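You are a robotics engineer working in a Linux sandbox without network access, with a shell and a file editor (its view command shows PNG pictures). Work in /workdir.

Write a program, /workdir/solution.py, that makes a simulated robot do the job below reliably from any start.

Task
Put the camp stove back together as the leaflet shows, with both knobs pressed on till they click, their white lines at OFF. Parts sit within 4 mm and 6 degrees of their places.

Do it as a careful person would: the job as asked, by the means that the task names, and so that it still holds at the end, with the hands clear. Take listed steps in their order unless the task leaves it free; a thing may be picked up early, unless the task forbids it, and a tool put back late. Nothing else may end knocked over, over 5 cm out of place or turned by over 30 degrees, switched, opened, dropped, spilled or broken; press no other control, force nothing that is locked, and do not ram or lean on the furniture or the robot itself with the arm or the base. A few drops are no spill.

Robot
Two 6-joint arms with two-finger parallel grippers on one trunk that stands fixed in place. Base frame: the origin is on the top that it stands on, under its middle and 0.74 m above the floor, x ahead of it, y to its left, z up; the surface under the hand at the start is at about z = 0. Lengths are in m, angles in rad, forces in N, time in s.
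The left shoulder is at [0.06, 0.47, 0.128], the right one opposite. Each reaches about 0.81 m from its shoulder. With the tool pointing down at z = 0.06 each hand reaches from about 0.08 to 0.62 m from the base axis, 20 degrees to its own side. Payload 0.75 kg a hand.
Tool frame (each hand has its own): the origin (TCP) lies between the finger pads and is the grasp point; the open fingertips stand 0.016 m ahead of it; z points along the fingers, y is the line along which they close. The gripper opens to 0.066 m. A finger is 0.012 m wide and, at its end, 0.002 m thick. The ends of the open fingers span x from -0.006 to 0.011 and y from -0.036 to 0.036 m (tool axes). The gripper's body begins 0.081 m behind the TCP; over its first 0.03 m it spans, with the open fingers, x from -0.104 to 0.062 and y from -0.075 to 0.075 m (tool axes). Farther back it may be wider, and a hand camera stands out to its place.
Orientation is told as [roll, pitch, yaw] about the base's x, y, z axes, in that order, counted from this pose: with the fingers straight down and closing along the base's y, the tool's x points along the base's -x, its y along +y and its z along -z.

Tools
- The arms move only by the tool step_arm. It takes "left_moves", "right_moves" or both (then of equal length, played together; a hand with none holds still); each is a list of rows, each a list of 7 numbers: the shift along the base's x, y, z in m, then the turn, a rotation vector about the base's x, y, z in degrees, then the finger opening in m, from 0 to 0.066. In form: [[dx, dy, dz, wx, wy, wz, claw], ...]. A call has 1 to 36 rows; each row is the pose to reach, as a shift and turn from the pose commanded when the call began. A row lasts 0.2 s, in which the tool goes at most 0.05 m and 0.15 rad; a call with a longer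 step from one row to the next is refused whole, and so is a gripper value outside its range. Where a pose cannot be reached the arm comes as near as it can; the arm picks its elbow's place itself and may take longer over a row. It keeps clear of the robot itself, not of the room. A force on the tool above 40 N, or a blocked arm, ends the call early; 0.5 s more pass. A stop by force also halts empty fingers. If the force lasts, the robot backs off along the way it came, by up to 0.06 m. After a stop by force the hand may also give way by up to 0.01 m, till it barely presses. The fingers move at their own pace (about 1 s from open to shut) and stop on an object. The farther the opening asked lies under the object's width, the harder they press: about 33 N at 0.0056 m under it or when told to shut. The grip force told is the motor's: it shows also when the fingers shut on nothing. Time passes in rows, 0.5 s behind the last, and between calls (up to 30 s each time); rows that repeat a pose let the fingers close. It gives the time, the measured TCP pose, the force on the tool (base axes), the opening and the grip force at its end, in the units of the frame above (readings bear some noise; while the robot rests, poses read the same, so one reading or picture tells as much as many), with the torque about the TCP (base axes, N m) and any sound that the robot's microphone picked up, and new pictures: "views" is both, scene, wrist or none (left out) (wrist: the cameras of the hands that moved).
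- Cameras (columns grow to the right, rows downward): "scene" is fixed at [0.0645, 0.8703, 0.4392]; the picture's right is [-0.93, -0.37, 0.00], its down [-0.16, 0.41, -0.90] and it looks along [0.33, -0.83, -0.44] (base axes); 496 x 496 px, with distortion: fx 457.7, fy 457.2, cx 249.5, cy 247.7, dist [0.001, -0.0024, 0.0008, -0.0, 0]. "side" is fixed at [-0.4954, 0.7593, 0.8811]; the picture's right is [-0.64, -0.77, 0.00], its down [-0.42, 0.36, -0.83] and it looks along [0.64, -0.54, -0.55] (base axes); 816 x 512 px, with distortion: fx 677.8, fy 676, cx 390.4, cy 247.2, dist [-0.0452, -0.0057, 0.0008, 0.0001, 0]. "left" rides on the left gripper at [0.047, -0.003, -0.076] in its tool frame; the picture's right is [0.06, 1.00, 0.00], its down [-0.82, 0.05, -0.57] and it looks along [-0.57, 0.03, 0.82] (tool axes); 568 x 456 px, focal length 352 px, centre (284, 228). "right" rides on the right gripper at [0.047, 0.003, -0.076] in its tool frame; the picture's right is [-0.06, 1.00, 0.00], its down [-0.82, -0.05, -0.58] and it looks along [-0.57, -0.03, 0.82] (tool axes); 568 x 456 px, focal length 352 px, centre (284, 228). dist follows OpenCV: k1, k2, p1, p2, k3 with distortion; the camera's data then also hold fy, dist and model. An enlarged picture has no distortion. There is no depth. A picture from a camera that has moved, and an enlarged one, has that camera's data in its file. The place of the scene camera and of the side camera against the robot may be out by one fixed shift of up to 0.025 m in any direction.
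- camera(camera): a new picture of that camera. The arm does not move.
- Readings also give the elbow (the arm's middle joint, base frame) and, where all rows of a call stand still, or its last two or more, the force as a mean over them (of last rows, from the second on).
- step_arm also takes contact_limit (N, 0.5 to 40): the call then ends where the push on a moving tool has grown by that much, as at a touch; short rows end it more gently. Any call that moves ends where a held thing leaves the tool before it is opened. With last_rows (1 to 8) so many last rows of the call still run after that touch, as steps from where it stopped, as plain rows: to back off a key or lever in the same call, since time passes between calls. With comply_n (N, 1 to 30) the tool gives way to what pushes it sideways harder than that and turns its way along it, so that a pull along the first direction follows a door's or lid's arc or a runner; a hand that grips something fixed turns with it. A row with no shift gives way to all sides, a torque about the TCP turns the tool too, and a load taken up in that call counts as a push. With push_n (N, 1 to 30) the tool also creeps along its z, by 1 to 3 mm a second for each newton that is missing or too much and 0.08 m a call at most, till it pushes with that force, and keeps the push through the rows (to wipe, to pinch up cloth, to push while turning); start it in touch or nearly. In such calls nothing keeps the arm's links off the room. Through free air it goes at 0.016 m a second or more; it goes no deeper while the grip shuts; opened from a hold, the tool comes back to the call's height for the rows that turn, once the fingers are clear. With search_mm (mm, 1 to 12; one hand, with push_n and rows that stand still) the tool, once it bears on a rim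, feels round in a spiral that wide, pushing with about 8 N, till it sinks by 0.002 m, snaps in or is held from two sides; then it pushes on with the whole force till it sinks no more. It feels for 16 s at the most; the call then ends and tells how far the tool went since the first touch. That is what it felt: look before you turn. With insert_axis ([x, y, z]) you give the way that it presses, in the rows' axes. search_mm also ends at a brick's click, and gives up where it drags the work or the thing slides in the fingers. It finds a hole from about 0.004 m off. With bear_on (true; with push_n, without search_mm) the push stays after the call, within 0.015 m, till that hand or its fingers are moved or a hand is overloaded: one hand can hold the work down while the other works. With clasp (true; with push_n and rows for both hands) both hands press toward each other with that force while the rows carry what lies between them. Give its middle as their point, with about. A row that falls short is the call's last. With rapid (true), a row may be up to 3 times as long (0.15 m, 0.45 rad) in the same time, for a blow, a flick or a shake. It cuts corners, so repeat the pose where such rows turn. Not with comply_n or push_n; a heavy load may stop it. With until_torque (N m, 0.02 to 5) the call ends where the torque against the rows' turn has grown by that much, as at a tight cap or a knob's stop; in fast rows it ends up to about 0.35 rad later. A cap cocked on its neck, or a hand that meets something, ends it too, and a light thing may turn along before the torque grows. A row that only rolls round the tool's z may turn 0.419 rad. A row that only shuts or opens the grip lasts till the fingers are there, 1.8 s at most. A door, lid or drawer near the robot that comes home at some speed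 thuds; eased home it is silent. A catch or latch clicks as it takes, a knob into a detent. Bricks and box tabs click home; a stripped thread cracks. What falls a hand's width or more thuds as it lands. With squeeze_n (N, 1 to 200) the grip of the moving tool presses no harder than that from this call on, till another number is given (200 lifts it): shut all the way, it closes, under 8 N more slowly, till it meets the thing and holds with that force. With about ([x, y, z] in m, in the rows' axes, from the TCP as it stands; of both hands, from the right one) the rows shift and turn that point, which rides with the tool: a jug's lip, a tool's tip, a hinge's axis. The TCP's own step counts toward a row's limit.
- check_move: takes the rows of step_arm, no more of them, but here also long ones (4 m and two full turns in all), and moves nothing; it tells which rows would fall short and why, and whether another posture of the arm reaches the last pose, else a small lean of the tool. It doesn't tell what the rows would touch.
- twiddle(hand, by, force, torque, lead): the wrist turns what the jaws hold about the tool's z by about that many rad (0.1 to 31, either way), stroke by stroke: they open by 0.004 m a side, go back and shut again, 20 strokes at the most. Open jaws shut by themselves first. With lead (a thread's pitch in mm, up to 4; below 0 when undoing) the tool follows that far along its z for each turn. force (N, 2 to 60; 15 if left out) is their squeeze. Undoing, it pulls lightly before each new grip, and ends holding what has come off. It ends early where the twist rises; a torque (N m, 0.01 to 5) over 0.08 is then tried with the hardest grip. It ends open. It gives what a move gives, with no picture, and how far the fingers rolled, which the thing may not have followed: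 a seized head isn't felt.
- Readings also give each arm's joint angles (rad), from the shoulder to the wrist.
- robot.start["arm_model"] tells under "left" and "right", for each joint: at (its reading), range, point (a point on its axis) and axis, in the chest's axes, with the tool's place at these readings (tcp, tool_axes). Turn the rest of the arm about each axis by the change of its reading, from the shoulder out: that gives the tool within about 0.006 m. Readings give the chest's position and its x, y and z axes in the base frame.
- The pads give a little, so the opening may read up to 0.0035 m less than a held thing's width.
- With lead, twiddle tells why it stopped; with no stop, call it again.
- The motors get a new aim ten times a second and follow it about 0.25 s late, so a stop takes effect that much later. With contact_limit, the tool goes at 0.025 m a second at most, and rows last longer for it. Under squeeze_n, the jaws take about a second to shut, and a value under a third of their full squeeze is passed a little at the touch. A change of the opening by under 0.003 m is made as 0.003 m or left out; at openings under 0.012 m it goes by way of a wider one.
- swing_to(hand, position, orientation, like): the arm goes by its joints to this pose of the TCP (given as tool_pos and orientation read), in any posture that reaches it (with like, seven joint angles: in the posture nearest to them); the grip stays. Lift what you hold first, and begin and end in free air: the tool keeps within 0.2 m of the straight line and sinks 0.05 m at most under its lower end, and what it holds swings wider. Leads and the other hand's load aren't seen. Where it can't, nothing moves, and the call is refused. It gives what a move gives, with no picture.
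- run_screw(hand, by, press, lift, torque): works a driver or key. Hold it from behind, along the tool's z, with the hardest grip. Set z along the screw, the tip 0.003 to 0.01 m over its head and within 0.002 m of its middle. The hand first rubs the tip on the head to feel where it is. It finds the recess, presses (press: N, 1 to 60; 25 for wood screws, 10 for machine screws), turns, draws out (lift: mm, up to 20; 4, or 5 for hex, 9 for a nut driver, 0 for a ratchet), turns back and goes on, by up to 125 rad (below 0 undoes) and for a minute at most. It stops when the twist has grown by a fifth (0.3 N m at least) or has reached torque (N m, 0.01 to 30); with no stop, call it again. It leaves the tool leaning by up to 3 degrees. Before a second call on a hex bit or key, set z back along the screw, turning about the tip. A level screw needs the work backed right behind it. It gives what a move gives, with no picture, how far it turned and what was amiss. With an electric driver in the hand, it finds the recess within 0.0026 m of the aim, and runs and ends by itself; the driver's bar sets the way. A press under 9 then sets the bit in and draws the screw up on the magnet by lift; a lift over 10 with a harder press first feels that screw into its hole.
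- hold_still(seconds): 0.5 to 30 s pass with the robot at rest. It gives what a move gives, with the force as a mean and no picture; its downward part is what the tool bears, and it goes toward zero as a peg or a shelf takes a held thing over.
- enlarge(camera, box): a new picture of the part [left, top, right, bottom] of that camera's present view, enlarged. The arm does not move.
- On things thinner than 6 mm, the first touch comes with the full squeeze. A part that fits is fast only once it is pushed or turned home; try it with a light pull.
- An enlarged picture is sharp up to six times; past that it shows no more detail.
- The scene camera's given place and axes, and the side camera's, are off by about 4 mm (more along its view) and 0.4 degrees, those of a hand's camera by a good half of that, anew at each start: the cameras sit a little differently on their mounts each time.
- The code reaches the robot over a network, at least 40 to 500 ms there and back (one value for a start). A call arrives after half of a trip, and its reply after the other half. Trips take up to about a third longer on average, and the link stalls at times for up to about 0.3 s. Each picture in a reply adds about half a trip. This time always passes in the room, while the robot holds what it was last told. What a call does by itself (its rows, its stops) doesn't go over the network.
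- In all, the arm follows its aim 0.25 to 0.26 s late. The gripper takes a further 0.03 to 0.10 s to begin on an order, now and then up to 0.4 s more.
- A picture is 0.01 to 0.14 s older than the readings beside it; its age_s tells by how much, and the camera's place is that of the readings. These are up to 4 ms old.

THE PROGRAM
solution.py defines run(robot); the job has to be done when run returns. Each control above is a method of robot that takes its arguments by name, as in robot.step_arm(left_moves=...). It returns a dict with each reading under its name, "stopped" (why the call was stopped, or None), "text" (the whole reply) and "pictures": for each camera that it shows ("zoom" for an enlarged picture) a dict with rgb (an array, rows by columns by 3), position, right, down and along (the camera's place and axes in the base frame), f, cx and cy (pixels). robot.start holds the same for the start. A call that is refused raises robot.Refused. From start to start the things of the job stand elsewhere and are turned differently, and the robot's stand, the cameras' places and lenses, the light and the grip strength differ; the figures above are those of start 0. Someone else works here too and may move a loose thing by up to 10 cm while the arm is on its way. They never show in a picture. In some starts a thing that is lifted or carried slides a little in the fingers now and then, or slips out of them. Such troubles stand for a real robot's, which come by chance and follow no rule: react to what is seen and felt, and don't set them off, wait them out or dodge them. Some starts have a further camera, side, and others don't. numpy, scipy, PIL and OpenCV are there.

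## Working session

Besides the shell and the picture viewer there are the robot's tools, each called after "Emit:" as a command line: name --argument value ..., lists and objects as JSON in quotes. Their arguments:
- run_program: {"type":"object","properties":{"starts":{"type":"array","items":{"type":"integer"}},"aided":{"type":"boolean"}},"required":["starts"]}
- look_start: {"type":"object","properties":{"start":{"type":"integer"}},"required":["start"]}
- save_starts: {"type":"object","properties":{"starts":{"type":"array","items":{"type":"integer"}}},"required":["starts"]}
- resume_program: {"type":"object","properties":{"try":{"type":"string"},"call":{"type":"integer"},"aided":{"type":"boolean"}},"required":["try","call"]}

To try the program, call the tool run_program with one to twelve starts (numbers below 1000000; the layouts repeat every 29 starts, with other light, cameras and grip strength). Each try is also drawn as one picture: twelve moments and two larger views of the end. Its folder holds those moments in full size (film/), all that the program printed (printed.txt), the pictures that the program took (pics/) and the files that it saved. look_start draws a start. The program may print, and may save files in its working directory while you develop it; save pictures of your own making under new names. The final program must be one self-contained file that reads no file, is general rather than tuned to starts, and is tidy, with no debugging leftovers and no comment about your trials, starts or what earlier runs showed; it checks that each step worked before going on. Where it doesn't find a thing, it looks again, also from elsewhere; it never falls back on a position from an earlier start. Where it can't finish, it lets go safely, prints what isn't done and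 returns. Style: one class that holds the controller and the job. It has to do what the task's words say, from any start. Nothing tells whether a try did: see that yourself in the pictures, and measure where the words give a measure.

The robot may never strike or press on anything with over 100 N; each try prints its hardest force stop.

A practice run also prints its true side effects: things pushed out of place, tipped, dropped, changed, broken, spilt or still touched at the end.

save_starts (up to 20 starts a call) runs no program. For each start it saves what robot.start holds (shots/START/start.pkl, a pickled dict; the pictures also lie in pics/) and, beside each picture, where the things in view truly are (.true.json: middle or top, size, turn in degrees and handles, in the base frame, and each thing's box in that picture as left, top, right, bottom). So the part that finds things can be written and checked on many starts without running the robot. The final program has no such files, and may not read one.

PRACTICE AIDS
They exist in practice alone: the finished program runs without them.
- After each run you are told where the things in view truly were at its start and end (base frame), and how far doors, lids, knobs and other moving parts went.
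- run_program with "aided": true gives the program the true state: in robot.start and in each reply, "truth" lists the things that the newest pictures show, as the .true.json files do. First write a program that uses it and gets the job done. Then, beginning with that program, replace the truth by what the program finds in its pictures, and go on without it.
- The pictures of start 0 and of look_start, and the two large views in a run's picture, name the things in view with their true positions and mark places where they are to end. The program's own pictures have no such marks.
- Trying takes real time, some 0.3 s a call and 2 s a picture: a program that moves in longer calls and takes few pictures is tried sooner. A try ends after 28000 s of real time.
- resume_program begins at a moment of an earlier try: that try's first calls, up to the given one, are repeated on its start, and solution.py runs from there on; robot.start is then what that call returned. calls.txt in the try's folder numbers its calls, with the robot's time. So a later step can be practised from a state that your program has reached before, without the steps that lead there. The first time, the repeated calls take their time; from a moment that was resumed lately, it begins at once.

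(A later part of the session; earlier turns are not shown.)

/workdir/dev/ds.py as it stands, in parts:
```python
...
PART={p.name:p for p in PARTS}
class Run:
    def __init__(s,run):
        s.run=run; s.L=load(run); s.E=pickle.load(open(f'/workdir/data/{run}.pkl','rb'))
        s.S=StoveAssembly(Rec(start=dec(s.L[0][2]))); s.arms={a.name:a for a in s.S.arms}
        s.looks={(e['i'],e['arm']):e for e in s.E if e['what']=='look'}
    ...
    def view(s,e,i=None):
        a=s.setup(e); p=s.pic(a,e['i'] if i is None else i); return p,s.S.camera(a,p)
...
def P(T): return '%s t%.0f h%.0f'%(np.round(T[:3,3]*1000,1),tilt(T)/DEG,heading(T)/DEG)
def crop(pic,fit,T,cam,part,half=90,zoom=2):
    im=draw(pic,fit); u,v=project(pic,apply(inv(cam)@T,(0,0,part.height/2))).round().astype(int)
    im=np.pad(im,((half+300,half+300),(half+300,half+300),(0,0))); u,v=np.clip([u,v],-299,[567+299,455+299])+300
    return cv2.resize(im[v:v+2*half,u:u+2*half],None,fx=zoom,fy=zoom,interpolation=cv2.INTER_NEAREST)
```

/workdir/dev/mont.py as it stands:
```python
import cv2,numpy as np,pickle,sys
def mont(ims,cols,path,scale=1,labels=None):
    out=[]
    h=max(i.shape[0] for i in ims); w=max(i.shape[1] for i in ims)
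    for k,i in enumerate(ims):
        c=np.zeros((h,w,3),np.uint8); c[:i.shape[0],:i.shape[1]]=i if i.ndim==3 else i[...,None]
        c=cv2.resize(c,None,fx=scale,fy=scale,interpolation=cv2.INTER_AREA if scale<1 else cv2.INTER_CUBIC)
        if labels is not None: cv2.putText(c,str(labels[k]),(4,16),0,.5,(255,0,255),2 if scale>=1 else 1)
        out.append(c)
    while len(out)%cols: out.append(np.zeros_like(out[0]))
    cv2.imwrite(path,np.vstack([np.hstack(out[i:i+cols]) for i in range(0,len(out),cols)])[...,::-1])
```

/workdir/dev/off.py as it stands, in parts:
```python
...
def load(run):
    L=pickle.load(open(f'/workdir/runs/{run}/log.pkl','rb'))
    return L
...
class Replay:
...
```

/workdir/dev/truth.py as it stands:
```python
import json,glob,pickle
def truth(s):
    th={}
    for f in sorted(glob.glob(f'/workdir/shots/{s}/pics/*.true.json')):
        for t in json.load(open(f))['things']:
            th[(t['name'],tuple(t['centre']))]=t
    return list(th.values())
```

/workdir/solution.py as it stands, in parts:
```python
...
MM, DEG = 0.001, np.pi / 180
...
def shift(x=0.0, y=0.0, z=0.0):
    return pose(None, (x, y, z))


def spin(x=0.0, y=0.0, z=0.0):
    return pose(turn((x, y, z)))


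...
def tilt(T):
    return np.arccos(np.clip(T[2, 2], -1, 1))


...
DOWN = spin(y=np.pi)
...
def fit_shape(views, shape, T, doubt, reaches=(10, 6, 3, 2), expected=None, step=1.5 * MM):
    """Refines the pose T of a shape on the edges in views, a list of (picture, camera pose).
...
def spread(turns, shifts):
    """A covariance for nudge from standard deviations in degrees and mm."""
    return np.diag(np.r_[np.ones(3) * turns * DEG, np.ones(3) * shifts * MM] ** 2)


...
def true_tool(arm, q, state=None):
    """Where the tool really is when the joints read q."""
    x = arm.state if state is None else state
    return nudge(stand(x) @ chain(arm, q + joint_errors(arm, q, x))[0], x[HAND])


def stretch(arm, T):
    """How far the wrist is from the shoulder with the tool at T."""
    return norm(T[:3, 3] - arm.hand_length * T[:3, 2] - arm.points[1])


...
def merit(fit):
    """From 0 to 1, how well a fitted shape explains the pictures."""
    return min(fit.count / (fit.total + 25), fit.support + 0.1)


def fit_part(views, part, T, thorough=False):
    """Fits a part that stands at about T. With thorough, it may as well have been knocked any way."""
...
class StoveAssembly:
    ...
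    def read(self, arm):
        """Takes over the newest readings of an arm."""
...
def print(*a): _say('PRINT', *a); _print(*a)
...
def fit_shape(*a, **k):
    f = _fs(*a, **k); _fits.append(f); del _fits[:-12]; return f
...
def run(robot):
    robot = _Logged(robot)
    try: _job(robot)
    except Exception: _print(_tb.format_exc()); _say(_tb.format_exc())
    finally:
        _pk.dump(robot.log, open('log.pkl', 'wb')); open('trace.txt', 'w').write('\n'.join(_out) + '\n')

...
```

```bash
cd /workdir && grep -v "measure_held\|approach short\|refit m\|inspect \[" runs/022_start0/trace.txt | awk 'NR>15' | sed 's/  */ /g' | cut -c1-130 | head -120
```

```text
#16 t23 plan left drip ring w4 lean -0 pick -30 place -45
#18 t29 search left burner base False
#18 t29 search left knob False
#18 t29 plan left drip ring w4 lean -0 pick -30 place -45
#31 t44 insert FAILED
#50 placed rot[-2.2 1.9 0.1] pos[-0.8 0.8 2.2] 0.31
#52 t64 search left drip ring [400.2 58. 58.4] tilt 0 head 6
#53 t68 install DONE left drip ring
#53 t68 plan right drip ring w4 lean -0 pick 11 place 30
#55 t71 search right burner base False
#55 t71 search right flame ring False
#55 t71 search right knob False
#55 t71 plan right drip ring w4 lean -0 pick 11 place 30
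#76 t93 sight_stove right no: n 18/29
#80 placed rot[-0.1 1.8 -0.1] pos[ 0.7 1. -1.3] 0.6
#81 t100 install DONE right drip ring
#81 t100 plan left burner base w48 lean 10 pick -22 place -135
#83 t103 plan left burner base w48 lean -135 pick -4 place -60 REST tip 75
#85 t107 search left pan support False
#85 t107 search left knob False
#85 t107 search left wind shield False
#85 t107 plan left burner base w48 lean -135 pick -4 place -60 REST tip 75
 #95 step_arm None {'left hand out of reach, approached as far as the arm can': "row 27 (row 27: the arm can't take that pose from
#95 set_down SETBACK left hand out of reach, approached as far as the arm can
#95 place SETBACK left hand out of reach, approached as far as the arm can
FLIP FAILED left hand out of reach, approached as far as the arm can
#105 t138 plan left burner base w48 lean -135 pick -3 place -60 REST tip 75
#107 t140 search left pan support False
#107 t140 search left knob False
#107 t140 search left wind shield False
#107 t140 plan left burner base w48 lean 10 pick -15 place -135
#143 placed rot[-1.4 1.5 -0.2] pos[-0.3 0.3 -1.1] 0.68
#144 t181 install DONE left burner base
#144 t181 plan right burner base w48 lean 10 pick 79 place 45
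#146 t184 search right flame ring False
#146 t184 search right burner disc False
#146 t184 search right pan support False
#146 t184 search right knob False
#146 t184 search right wind shield False
#146 t184 plan right burner base w48 lean -135 pick 76 place 60 REST tip 75
#148 t187 search right flame ring False
#148 t187 search right burner disc False
#148 t187 search right pan support False
#148 t187 search right knob False
#148 t187 search right wind shield False
#148 t187 plan right burner base w48 lean -135 pick 62 place 60 REST tip 75
#168 FLIPPIC right burner base
#170 FLIPPIC right burner base
#172 FLIPPIC right burner base
#174 t220 search right burner base [299.1 -48.1 80.1] tilt 90 head 12
#174 t220 plan right burner base w48 lean 75 pick 60 place 30 REST tip 45
#176 t225 search right flame ring False
#176 t225 search right burner disc False
#176 t225 search right pan support False
#176 t225 search right knob False
#176 t225 search right wind shield False
#176 t225 plan right burner base w48 lean 75 pick 60 place 30 REST tip 45
#201 t252 search right burner base [277. -89.3 58. ] tilt 1 head 0
#201 t252 plan right burner base w48 lean -0 pick 60 place 45
#203 t255 search right flame ring False
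#203 t255 search right burner disc False
#203 t255 search right pan support False
#203 t255 search right knob False
#203 t255 search right wind shield False
#203 t255 plan right burner base w48 lean -0 pick 60 place 45
#226 placed rot[-0.2 -0. 0.1] pos[ 0. 0.5 -1.1] 0.77
#227 t280 install DONE right burner base
#227 t280 plan left flame ring w54 lean -0 pick -18 place -45
#229 t283 plan left flame ring w54 lean -135 pick 89 place -60 REST tip 75
#231 t288 search left pan support False
#231 t288 search left knob False
#231 t288 search left wind shield False
#231 t288 plan left flame ring w54 lean -135 pick 88 place -60 REST tip 75
#261 FLIPPIC left flame ring
#263 FLIPPIC left flame ring
#265 FLIPPIC left flame ring
#267 t337 search left flame ring [277.5 10. 71.2] tilt 179 head 100
#267 plan SETBACK there is no room to take it
#267 pick SETBACK there is no room to take it
#272 t345 search left flame ring [277.9 9.6 70.8] tilt 179 head 57
#272 plan SETBACK there is no room to take it
#272 pick SETBACK there is no room to take it
#277 t352 search left flame ring [277.5 9.7 70.5] tilt 179 head 57
#277 plan SETBACK there is no room to take it
#277 pick SETBACK there is no room to take it
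#282 t358 search left flame ring [277.4 9.7 70.8] tilt 179 head 85
#282 plan SETBACK there is no room to take it
#282 pick SETBACK there is no room to take it
#285 install SETBACK left flame ring: there is no room to take it
INSTALL FAILED left flame ring: there is no room to take it
#288 t366 plan right flame ring w54 lean 10 pick -3 place 45
#290 t369 plan right flame ring w54 lean -120 pick 41 place 60 REST tip 75
#292 t373 search right burner disc False
#292 t373 search right pan support False
#292 t373 search right knob False
#292 t373 search right wind shield False
#292 t373 plan right flame ring w54 lean -135 pick 18 place 60 REST tip 75
 #304 step_arm None {'right hand out of reach, approached as far as the arm can': "row 19 (row 19: the arm can't take that pose fr
#304 set_down SETBACK right hand out of reach, approached as far as the arm can
#304 place SETBACK right hand out of reach, approached as far as the arm can
FLIP FAILED right hand out of reach, approached as far as the arm can
#314 t405 plan right flame ring w54 lean -120 pick 41 place 60 REST tip 75
#316 t408 search right pan support False
#316 t408 search right knob False
#316 t408 search right wind shield False
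#316 t408 plan right flame ring w54 lean 10 pick 0 place 45
#331 t427 insert FAILED
#347 placed rot[-0.5 0.2 0.3] pos[-0.7 -0.3 -1.6] 0.75
#348 t443 install DONE right flame ring
#348 t443 plan left burner disc w57 lean -0 pick -59 place -45
#350 t446 search left knob False
#350 t446 search left wind shield False
#350 t446 plan left burner disc w57 lean -135 pick 46 place -60 REST tip 75
#352 t451 search left wind shield False
#352 t451 plan left burner disc w57 lean -135 pick 76 place -60 REST tip 75
 #364 step_arm None {'left hand out of reach, approached as far as the arm can': "row 33 (row 33: the arm can't take that pose fro
#364 set_down SETBACK left hand out of reach, approached as far as the arm can
#364 place SETBACK left hand out of reach, approached as far as the arm can
FLIP FAILED left hand out of reach, approached as far as the arm can
#375 t487 plan left burner disc w57 lean -135 pick 76 place -60 REST tip 75
```

```bash
cd /workdir && for r in 0 2; do grep -v "measure_held\|approach short\|refit m\|inspect \[\|search .* False\|place SETBACK\|pick SETBACK" runs/022_start$r/trace.txt | awk -v r=$r '(r==0&&NR>78)||(r==2&&NR>22)' | sed 's/  */ /g; s/ t[0-9]* / /' | cut -c1-100 | uniq -f1 | tr '\n' '|' | fold -w 4000; echo; echo; done; grep -m2 "out of reach, approached as far as the arm can':" runs/022_start0/trace.txt; grep FLIPPIC runs/022_start*/trace.txt | sed 's/.trace.txt:#/ /; s/FLIPPIC//; s/runs.022_start//' | tr '\n' '|'
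```

```text
#350 plan left burner disc w57 lean -135 pick 46 place -60 REST tip 75|#352 plan left burner disc w57 lean -135 pick 76 place -60 REST tip 75| #364 step_arm None {'left hand out of reach, approached as far as the arm can': "row 33 (row 33: th|#364 set_down SETBACK left hand out of reach, approached as far as the arm can|FLIP FAILED left hand out of reach, approached as far as the arm can|#375 plan left burner disc w57 lean -135 pick 76 place -60 REST tip 75|#377 plan left burner disc w57 lean -0 pick -62 place -45|#405 placed rot[-4.2 1.4 5.8] pos[-2.3 0.6 -7. ] 0.53|#405 plan left burner disc w57 lean -10 pick -54 place -45|#407 plan left burner disc w57 lean -10 pick -24 place -45|#439 placed rot[-0.9 0.8 3.7] pos[ 1.1 0.1 -2.8] 0.41|#440 install DONE left burner disc|#440 plan right burner disc w57 lean -0 pick 63 place 45|#442 plan right burner disc w57 lean -135 pick -162 place 60 REST tip 75|#464 FLIPPIC right burner disc|#470 search right burner disc [282.4 -86.9 69.9] tilt 170 head -127|#470 plan SETBACK there is no room to take it|#475 search right burner disc [282.7 -86.5 69.4] tilt 169 head -141|#475 plan SETBACK there is no room to take it|#480 search right burner disc [282.5 -86.4 69.4] tilt 169 head -135|#480 plan SETBACK there is no room to take it|#485 search right burner disc [282.8 -86.5 69.3] tilt 169 head -134|#485 plan SETBACK there is no room to take it|#488 install SETBACK right burner disc: there is no room to take it|INSTALL FAILED right burner disc: there is no room to take it|#491 plan left pan support w6 lean -10 pick -1 place -90|#518 placed rot[-0.1 -0.1 0. ] pos[-0.6 -0.9 -1.5] 0.78|#519 install DONE left pan support|#519 plan right pan support w6 lean -0 pick -3 place 0|#544 placed rot[0.1 0. 0.2] pos[-0.1 -0. -1.3] 0.77|#545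 install DONE right pan support|#545 plan left knob w36 lean -0 pick -25 place -90 REST tip 0|#547 plan left knob w36 lean -135 pick 93 place -60 REST tip 75|FLIP FAILED the fingers missed it|#561 plan left knob w36 lean -135 pick 93 place -60 REST tip 75|#563 plan left knob w36 lean -135 pick 108 place -60 REST tip 75|#569 plan left knob w36 lean -135 pick 99 place -60 REST tip 75|#571 plan left knob w36 lean -15 pick 4 place -30 REST tip 0|#595 search left knob [278.8 16.9 64.9] tilt 1 head -113|#595 plan left knob w11 lean -0 pick -113 place 0|#597 plan left knob w11 lean -0 pick -119 place 0| #636 step_arm None {'the left tool went since the first touch': [0.0069, 0.0093, -0.0043]}|#636 insert FAILED| #659 step_arm None {'the left tool went since the first touch': [-0.0107, 0.0005, 0.0008]}|#659 insert FAILED| #682 step_arm stopped in row 8 (left hand): it sank and bears again, or is held from two sides; the|#682 insert FAILED| #702 step_arm None {'the left tool went since the first touch': [-0.0105, -0.0004, 0.0005]}|#702 insert FAILED|#717 plan left knob w11 lean -0 pick -118 place 0| #742 step_arm stopped in row 8 (left hand): it sank and bears again, or is held from two sides; the|#746 placed rot[0.2 0.3 0.2] pos[ 0.4 0.7 -1. ] 0.78|#746 install SETBACK left knob: it does not sit right|INSTALL FAILED left knob: it does not sit right|#750 plan right knob w11 lean -0 pick -16 place 0|#752 plan right knob w36 lean 120 pick -16 place 120 REST tip 75|#754 plan right knob w36 lean 120 pick -46 place 120 REST tip 75| #765 step_arm None {'right hand out of reach, approached as far as the arm can': 'row 27 (row 27: t|#765 set_down SETBACK right hand out of reach, approached as far as the arm can|FLIP FAILED right hand out of reach, approached as far as the arm can| #766 step_arm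 None {'the right forearm leant on something, up to 6 N': ''}|#775 plan right knob w36 lean 120 pick -17 place 120 REST tip 75|#777 plan right knob w11 lean -0 pick -15 place 0| #798 step_arm stopped in row 8 (right hand): it sank and bears again, or is held from two sides; th|#802 placed rot[-0.1 0.1 0.1] pos[ 0.2 -0.3 -0.5] 0.75|#803 install DONE right knob|

#70 placed rot[-0.5 0.3 -0.1] pos[-0.3 -0.8 -0.7] 0.55|#71 install DONE right drip ring|#71 plan left burner base w48 lean 10 pick -26 place 45|#73 plan left burner base w48 lean -135 pick -11 place -60 REST tip 75|#75 plan left burner base w48 lean -10 pick -16 place -45| #79 step_arm stopped in row 1 (left hand): the force on the tool passed its limit at 48 N (the read|#79 approach SETBACK stopped in row 1 (left hand): the force on the tool passed its limit at 48 N (t|FLIP FAILED stopped in row 1 (left hand): the force on the tool passed its limit at 48 N (the readin|#83 plan left burner base w48 lean -10 pick -16 place -45|#85 plan left burner base w48 lean -135 pick -96 place -60 REST tip 75|#88 refit SETBACK it is not where it was|#94 search left burner base [170.7 354.6 0.7] tilt 2 head 2|#94 plan left burner base w48 lean 10 pick -43 place 45|#96 plan left burner base w48 lean 10 pick -44 place 45|#127 placed rot[-0.4 -0.9 0.2] pos[ 0.1 -0.4 -1.6] 0.79|#128 install DONE left burner base|#128 plan right burner base w48 lean 10 pick 56 place 45|#130 plan right burner base w48 lean -135 pick 70 place 60 REST tip 75|#132 plan right burner base w48 lean -135 pick 71 place 60 REST tip 75|#153 FLIPPIC right burner base|#159 search right burner base [288.7 -44.4 79.2] tilt 90 head 59|#159 plan right burner base w48 lean 75 pick 60 place 90 REST tip 45|#181 search right burner base [270.4 -84.4 56.9] tilt 0 head 4|#181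 plan right burner base w48 lean -0 pick 64 place 45|#183 plan right burner base w48 lean -0 pick 34 place 45|#210 placed rot[-0.3 -0. 0.3] pos[-0.3 0.3 -1.2] 0.74|#211 install DONE right burner base|#211 plan left flame ring w54 lean -10 pick -18 place -45|#213 plan left flame ring w54 lean -135 pick 42 place -60 REST tip 75|#215 plan left flame ring w54 lean -135 pick -63 place -60 REST tip 75| #226 step_arm None {'left hand out of reach, approached as far as the arm can': "row 26 (row 26: th|#226 set_down SETBACK left hand out of reach, approached as far as the arm can|FLIP FAILED left hand out of reach, approached as far as the arm can|#236 plan left flame ring w54 lean -135 pick -63 place -60 REST tip 75|#238 plan left flame ring w54 lean -10 pick -15 place -45|#264 placed rot[ 0.2 -0.2 0.8] pos[-1. -0.3 -1.6] 0.72|#265 install DONE left flame ring|#265 plan right flame ring w54 lean -0 pick 1 place 45|#267 plan right flame ring w54 lean -135 pick 136 place 60 REST tip 75| #280 step_arm None {'right hand out of reach, approached as far as the arm can': "row 28 (row 28: t|#280 set_down SETBACK right hand out of reach, approached as far as the arm can|FLIP FAILED right hand out of reach, approached as far as the arm can|#294 plan right flame ring w54 lean -135 pick 136 place 60 REST tip 75|#296 plan right flame ring w54 lean -0 pick -11 place 45|#320 placed rot[-0.5 0.2 0.2] pos[-0.6 -0.5 -1.4] 0.68|#321 install DONE right flame ring|#321 plan left burner disc w57 lean -10 pick -32 place -45|#323 plan left burner disc w57 lean -135 pick 87 place -60 REST tip 75|#325 plan left burner disc w57 lean -135 pick 88 place -60 REST tip 75|#356 FLIPPIC left burner disc|#362 search left burner disc [307.2 2.4 75.7] tilt 167 head -55|#362 plan left burner disc w57 lean 135 pick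 -72 place 135 REST tip 75|#364 plan left burner disc w57 lean -135 pick 108 place -60 REST tip 75| #376 step_arm None {'left hand out of reach, approached as far as the arm can': "row 1 (row 1: the |#376 set_down SETBACK left hand out of reach, approached as far as the arm can|#386 plan left burner disc w57 lean -135 pick 65 place -60 REST tip 75|#388 plan left burner disc w57 lean -135 pick 95 place -60 REST tip 75| #401 step_arm None {'left hand out of reach, approached as far as the arm can': "row 1 (row 1: the |#401 set_down SETBACK left hand out of reach, approached as far as the arm can|#411 plan left burner disc w57 lean -135 pick 66 place -60 REST tip 75|#413 plan left burner disc w57 lean -135 pick 96 place -60 REST tip 75| #425 step_arm No
ne {'left hand out of reach, approached as far as the arm can': "row 1 (row 1: the |#425 set_down SETBACK left hand out of reach, approached as far as the arm can|#436 plan left burner disc w57 lean -135 pick 97 place -60 REST tip 75|#438 plan left burner disc w57 lean -135 pick 98 place -60 REST tip 75| #450 step_arm None {'left hand out of reach, approached as far as the arm can': "row 1 (row 1: the |#450 set_down SETBACK left hand out of reach, approached as far as the arm can|#460 install SETBACK left burner disc: left hand out of reach, approached as far as the arm can|INSTALL FAILED left burner disc: left hand out of reach, approached as far as the arm can|#464 plan right burner disc w57 lean -0 pick 54 place 45|#466 plan SETBACK there is no room to take it|FLIP FAILED there is no room to take it|#472 search right burner disc [ 585.5 -533.8 0.5] tilt 11 head -4|#472 plan right burner disc w57 lean -10 pick 116 place 45|#474 plan right burner disc w57 lean -0 pick 70 place 45|#504 placed rot[ 0.3 -0.3 -0.2] pos[-0.6 -0.3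 -1.5] 0.51|#505 install DONE right burner disc|#505 plan left pan support w6 lean -10 pick 1 place -90|#538 placed rot[-0. 0.1 0.1] pos[-0.2 0.9 -1.3] 0.82|#539 install DONE left pan support|#539 plan right pan support w6 lean -0 pick 1 place 0|#541 plan right pan support w6 lean -0 pick 2 place 0|#564 placed rot[-0.1 -0.2 -0. ] pos[-0.4 -0.7 -1.3] 0.72|#565 install DONE right pan support|#565 plan left knob w11 lean -0 pick 1 place 0|#567 plan left knob w36 lean -135 pick -89 place -60 REST tip 75|#569 plan left knob w36 lean -135 pick 90 place -60 REST tip 75| #592 step_arm stopped in row 1 (left hand): the force on the tool passed its limit at 40 N (the rea|#592 let_go SETBACK stopped in row 1 (left hand): the force on the tool passed its limit at 40 N (th|FLIP FAILED stopped in row 1 (left hand): the force on the tool passed its limit at 40 N (the readin|#604 sight_stove left no: n 23/33|#624 locate SETBACK it is nowhere to be seen|#629 search left knob [315.3 -18.7 95.1] tilt 137 head -148|#629 plan left knob w36 lean 105 pick -61 place 165 REST tip 75|#631 plan left knob w36 lean 105 pick -57 place 165 REST tip 75|#637 plan left knob w36 lean 105 pick -60 place 165 REST tip 75|#639 plan left knob w36 lean 120 pick -52 place 135 REST tip 75| #642 step_arm None {'left hand out of reach, approached as far as the arm can': "row 2 (row 2: the |#642 approach SETBACK left hand out of reach, approached as far as the arm can|#643 let_go SETBACK a pose is out of reach|#645 plan left knob w36 lean 105 pick -59 place 165 REST tip 75|#647 plan left knob w36 lean 105 pick -57 place 165 REST tip 75|#653 install SETBACK left knob: the fingers were blocked|INSTALL FAILED left knob: the fingers were blocked|#656 plan right knob w11 lean -0 pick -88 place 0|#658 plan right knob w36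 lean -135 pick 92 place 45 REST tip 75|FLIP FAILED the fingers missed it|#672 plan right knob w36 lean -135 pick 92 place 45 REST tip 75|#674 plan right knob w36 lean -135 pick 147 place 45 REST tip 75| #678 step_arm stopped in row 7 (right hand): the force on the tool passed its limit at 40 N (the re|#678 approach SETBACK stopped in row 7 (right hand): the force on the tool passed its limit at 40 N |#679 let_go SETBACK a pose is out of reach|#681 plan right knob w36 lean -135 pick 84 place 45 REST tip 75|#683 search right knob [ 452.3 -511.8 7.1] tilt 1 head -89|#683 inspect SETBACK it is not where it was|#687 plan right knob w11 lean -10 pick -89 place 0|#689 plan right knob w11 lean -0 pick -88 place 0| #709 step_arm stopped in row 8 (right hand): it sank and bears again, or is held from two sides; th|#713 placed rot[-0.2 -0.2 0.2] pos[ 0.1 -0.3 -0.8] 0.75|#714 install DONE right knob|

   #95 step_arm None {'left hand out of reach, approached as far as the arm can': "row 27 (row 27: the arm can't take that pose from this posture; short by 0.005 m and 0.07 rad)"}
   #304 step_arm None {'right hand out of reach, approached as far as the arm can': "row 19 (row 19: the arm can't take that pose from this posture; short by 0.017 m and 0.052 rad)"}
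0 168  right burner base|0 170  right burner base|0 172  right burner base|0 261  left flame ring|0 263  left flame ring|0 265  left flame ring|0 464  right burner disc|0 466  right burner disc|0 468  right burner disc|2 153  right burner base|2 155  right burner base|2 157  right burner base|2 356  left burner disc|2 358  left burner disc|2 360  left burner disc|
```

```bash
cd /workdir && cat > dev/t/k1.py <<'E'
exec(open('/workdir/dev/off.py').read())
for run,i in (('022_start0',95),('022_start0',304),('022_start0',364),('022_start2',376)):
    def drive(S,j,orig,paths,*a,**k):
        if j==i-1:
            arm,path=paths[0]; print(run,i,'limits',arm.limits.round(2).tolist(),'q',arm.q)
            for q in path[::max(1,len(path)//9)]+path[-1:]: T=true_tool(arm,q); print('   ',q,T[:3,3]*1000,'tilt %.0f'%(tilt(T@DOWN)/DEG),'spare %.0f'%((arm.length-stretch(arm,T))*1000))
            try: orig()
            except Exception as e: pass
            print('   got',arm.q,[v for k,v in S.reply.items() if 'reach' in k]); raise StopIteration
        return orig()
    _l=load
    text=open(f'/workdir/runs/{run}/solution.py').read()
    head,rest=text.split('# ======== development only'); G={}; exec(compile(head,run,'exec'),G); G['_say']=lambda *a:None
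    exec(open('/workdir/dev/x_flip.py').read(),G)
    R=Replay(load(run)); R.log=[]; C=G['StoveAssembly']; f=C.drive; C.drive=lambda S,*a,**k: drive(S,R.i,lambda:f(S,*a,**k),*a,**k)
    try: G['_job'](R)
    except StopIteration: pass
E
python dev/t/k1.py
```

```text
022_start0 95 limits [[-3.05, -1.82, 0.03, -3.05, -1.83, -3.05], [1.37, 1.22, 3.11, 3.05, 2.14, 3.05]] q [ 0.35 -0.02  2.26  0.13  1.41  0.28]
    [ 0.35 -0.05  2.24  0.13  1.47  0.29] [230.78 378.56  84.6 ] tilt 30 spare 289
    [ 0.35 -0.18  2.09  0.13  1.74  0.33] [228.9  379.47 162.17] tilt 30 spare 252
    [ 0.44 -0.17  2.04  0.28  1.59  0.16] [246.98 320.36 162.17] tilt 25 spare 241
    [ 0.54 -0.13  2.01  0.45  1.37 -0.05] [262.94 246.94 162.17] tilt 26 spare 234
    [ 0.65 -0.09  2.01  0.61  1.11 -0.27] [273.85 176.85 162.17] tilt 33 spare 233
    [ 0.76 -0.04  2.01  0.79  0.84 -0.5 ] [281.43 115.03 162.17] tilt 42 spare 235
    [ 0.86  0.02  2.02  0.99  0.58 -0.76] [286.96  64.65 163.97] tilt 50 spare 235
    [ 0.97  0.06  2.    1.16  0.34 -0.98] [290.66  27.28 170.66] tilt 56 spare 232
    [ 1.07  0.1   1.99  1.34  0.1  -1.21] [291.5    3.42 169.82] tilt 60 spare 228
    [ 1.16  0.13  1.98  1.49 -0.11 -1.4 ] [288.59  -6.22 162.17] tilt 60 spare 225
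    [ 1.16  0.18  2.01  0.83 -0.14 -0.74] [288.59  -6.22 137.17] tilt 60 spare 233
   got [ 1.1   0.1   1.97  0.72  0.05 -0.6 ] ["row 27 (row 27: the arm can't take that pose from this posture; short by 0.005 m and 0.07 rad)"]
022_start0 304 limits [[-3.05, -1.82, 0.03, -3.05, -1.83, -3.05], [1.37, 1.22, 3.11, 3.05, 2.14, 3.05]] q [-0.12 -0.07  2.29 -0.09  1.4  -0.4 ]
    [-0.12 -0.09  2.26 -0.09  1.45 -0.41] [ 246.45 -514.57   85.19] tilt 28 spare 296
    [-0.11 -0.19  2.15 -0.09  1.66 -0.44] [ 246.5  -514.57  142.46] tilt 28 spare 267
    [-0.07 -0.22  2.1  -0.09  1.68 -0.43] [ 256.62 -506.67  157.19] tilt 25 spare 257
    [ 0.09 -0.22  2.06 -0.07  1.51 -0.39] [ 302.43 -466.38  157.18] tilt 13 spare 247
    [ 0.25 -0.22  2.05 -0.05  1.3  -0.34] [ 340.24 -410.87  157.19] tilt 5 spare 243
    [ 0.42 -0.21  2.06 -0.03  1.07 -0.29] [ 364.56 -343.19  157.19] tilt 14 spare 245
    [ 0.58 -0.2   2.09 -0.01  0.8  -0.23] [ 371.26 -268.21  157.19] tilt 26 spare 254
    [ 0.74 -0.17  2.14  0.    0.5  -0.18] [ 358.1  -192.    157.18] tilt 38 spare 266
    [ 0.91 -0.12  2.21  0.02  0.18 -0.12] [ 325.01 -121.1   157.19] tilt 51 spare 282
    [ 1.03 -0.07  2.25  0.01 -0.08 -0.07] [288.32 -75.15 157.19] tilt 60 spare 295
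    [ 1.03 -0.01  2.29  0.03 -0.18 -0.08] [288.32 -75.15 132.19] tilt 60 spare 304
    [ 1.03 -0.01  2.29  0.03 -0.18 -0.08] [288.32 -75.15 132.19] tilt 60 spare 304
   got [ 0.99 -0.08  2.25  0.16  0.01 -0.22] ["row 19 (row 19: the arm can't take that pose from this posture; short by 0.017 m and 0.052 rad)"]
022_start0 364 limits [[-3.05, -1.82, 0.03, -3.05, -1.83, -3.05], [1.37, 1.22, 3.11, 3.05, 2.14, 3.05]] q [-0.21  0.41  1.81  0.69  1.4   0.85]
    [-0.21  0.37  1.78  0.69  1.45  0.89] [429.34 421.39  78.85] tilt 45 spare 182
    [-0.19  0.22  1.63  0.71  1.65  1.04] [430.73 410.13 184.39] tilt 46 spare 151
    [-0.01  0.2   1.67  0.9   1.41  0.62] [457.51 319.29 192.87] tilt 51 spare 160
    [0.18 0.19 1.72 1.08 1.17 0.21] [466.59 232.9  207.84] tilt 58 spare 169
    [ 0.36  0.17  1.76  1.27  0.93 -0.2 ] [459.84 156.74 223.2 ] tilt 65 spare 178
    [ 0.54  0.15  1.8   1.46  0.69 -0.61] [439.78  94.03 233.03] tilt 70 spare 187
    [ 0.73  0.13  1.84  1.65  0.45 -1.03] [408.14  46.04 232.72] tilt 71 spare 196
    [ 0.91  0.12  1.89  1.84  0.21 -1.44] [365.52  13.41 220.06] tilt 69 spare 205
    [ 1.09  0.1   1.93  2.03 -0.03 -1.85] [311.92  -2.78 195.64] tilt 63 spare 215
    [ 1.16  0.16  2.    1.1  -0.14 -1.  ] [293.09  -2.67 146.46] tilt 60 spare 232
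    [ 1.16  0.18  2.02  0.77 -0.15 -0.67] [289.08  -4.23 134.06] tilt 60 spare 236
   got [ 1.05  0.1   1.92  0.98  0.05 -0.82] ["row 33 (row 33: the arm can't take that pose from this posture; short by 0.005 m and 0.035 rad)"]
022_start2 376 limits [[-3.05, -1.82, 0.03, -3.05, -1.83, -3.05], [1.37, 1.22, 3.11, 3.05, 2.14, 3.05]] q [ 1.16  0.18  1.97 -1.15  0.05  1.28]
    [ 1.16  0.2   2.   -2.6   0.12  2.73] [301.48  -4.09 127.81] tilt 58 spare 229
    [ 1.16  0.23  2.02 -2.68  0.21  2.81] [306.96  -1.97 118.51] tilt 60 spare 235
    [ 1.16  0.23  2.02 -2.68  0.21  2.81] [306.96  -1.97 118.51] tilt 60 spare 235
   got [ 1.16  0.18  1.97 -1.22  0.05  1.33] ["row 1 (row 1: the arm can't take that pose from this posture; short by 0.011 m and 0.052 rad)"]
```

```bash
cd /workdir && cat > dev/harvest2.py <<'E'
"""harvest2.py EXTRA RUN...: looks of runs that had a dev extra"""
exec(open('/workdir/dev/off.py').read())
for run in sys.argv[1:]:
    text=open(f'/workdir/runs/{run}/solution.py').read()
    head,rest=text.split('# ======== development only'); G={}; exec(compile(head,run,'exec'),G); G['_say']=lambda *a:None; G['print']=G['_say']
    extra=rest[rest.index("open('trace.txt'"):].split('\n',1)[1]; G['_job']=lambda r:G['StoveAssembly'](r).run(); exec(extra,G)
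    R=Replay(load(run)); R.log=[]; C=G['StoveAssembly']; out=[]
    def snap(S,arm,what,**k):
        out.append(dict(i=R.i,arm=arm.name,what=what,q=arm.q.copy(),width=arm.width,state=arm.state.copy(),doubt=arm.doubt.copy(),mount=arm.mount.copy(),
            loose={n:it.T.copy() for n,it in arm.loose.items()},placed=[list(a.placed) for a in S.arms],last=arm.last_seen,**k))
    def wrap(name,before,after):
        f=getattr(C,name)
        def g(S,*a,**k):
            c=before(S,*a)
            try: r=f(S,*a,**k)
            except Exception: after(S,c,None,*a); raise
            after(S,c,(r,),*a); return r
        setattr(C,name,g)
    wrap('picture',lambda *a:0,lambda S,c,r,arm,*a:snap(S,arm,'look'))
    wrap('sight_stove',lambda *a:0,lambda S,c,r,arm,*a:snap(S,arm,'look'))
    for n in('refit','inspect'): wrap(n,lambda S,arm,item:(item.T.copy(),R.i+1),lambda S,c,r,arm,item,n=n:(snap(S,arm,n,part=item.part.name,before=c[0],**({'after':item.T.copy()} if r else {})),out[-1].update(i=c[1])))
    try: G['_job'](R)
    except StopIteration: pass
    pickle.dump(out,open(f'/workdir/data/{run}.pkl','wb')); print(run,len(out))
E
(OMP_NUM_THREADS=1 python dev/harvest2.py 022_start0 & OMP_NUM_THREADS=1 python dev/harvest2.py 022_start2; wait)
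cat > dev/t/f6.py <<'E'
exec(open('/workdir/dev/ds.py').read())
ims=[];lab=[]
for run,arm,name,calls,xy in (('022_start0','left','flame ring',(261,263,265),(277.5,10)),('022_start0','right','burner disc',(464,466,468),(282.4,-86.9)),('022_start2','left','burner disc',(356,358,360),(307.2,2.4)),('022_start0','right','burner base',(168,170,172),None)):
    R=Run(run); part=PART[name]
    for i in calls:
        v=R.view(R.looks[i,arm])
        if xy: T=shift(xy[0]*MM,xy[1]*MM,.0605+part.height)@spin(x=np.pi); f=fit_shape([v],part.shape,T,spread(5,6),(18,12,5,3,2))
        else: f=fit_part([v],part,shift(.299,-.048,.065),True)
        U=fit_part([v],part,f.T@shift(z=part.height)@spin(x=np.pi)) if xy else f
        print(run,i,name,P(f.T),'m%.2f n%d/%d'%(merit(f),f.count,f.total),'| upright m%.2f n%d/%d'%(merit(U),U.count,U.total),P(U.T))
        ims.append(crop(v[0],f,f.T,v[1],part,95,2)); lab.append('%s %d'%(run[9:],i))
mont(ims,4,'/tmp/a.png',1,lab)
E
python dev/t/f6.py
```

```text
022_start2 284
022_start0 288
022_start0 261 flame ring [277.2  10.   70.4] t179 h74 m0.70 n257/343 | upright m0.62 n276/419 [276.1  10.7  50.8] t7 h-0
022_start0 263 flame ring [277.2  11.   74.1] t180 h159 m0.61 n222/342 | upright m0.54 n237/418 [277.1  11.8  53.3] t8 h-1
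022_start0 265 flame ring [276.8  10.9  74.2] t179 h-31 m0.58 n210/337 | upright m0.55 n240/412 [276.3  11.2  53.1] t3 h-2
022_start0 464 burner disc [283.3 -85.8  72.9] t178 h-25 m0.61 n158/235 | upright m0.59 n161/250 [284.1 -84.7  51.9] t9 h-4
022_start0 466 burner disc [283.4 -85.7  74.1] t178 h-81 m0.75 n192/233 | upright m0.45 n117/234 [284.1 -84.6  54.2] t10 h-4
022_start0 468 burner disc [283.1 -86.4  73.4] t176 h80 m0.75 n156/183 | upright m0.48 n124/232 [282.7 -85.8  54.3] t0 h-0
022_start2 356 burner disc [308.1  -0.4  70.2] t174 h60 m0.71 n181/232 | upright m0.59 n152/234 [309.4  -2.7  51.8] t10 h-2
022_start2 358 burner disc [308.7  -1.   72.8] t179 h100 m0.60 n156/237 | upright m0.57 n170/275 [308.9  -1.2  54.1] t1 h3
022_start2 360 burner disc [309.   -0.7  72.6] t179 h60 m0.58 n152/236 | upright m0.56 n158/259 [309.9  -2.4  53. ] t10 h3
022_start0 168 burner base [290.9 -65.   78.3] t91 h1 m0.75 n151/177 | upright m0.75 n151/177 [290.9 -65.   78.3] t91 h1
022_start0 170 burner base [297.2 -52.6  88. ] t167 h-69 m0.47 n98/185 | upright m0.47 n98/185 [297.2 -52.6  88. ] t167 h-69
022_start0 172 burner base [303.5 -35.2  21. ] t95 h25 m0.69 n124/157 | upright m0.69 n124/157 [303.5 -35.2  21. ] t95 h25
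```

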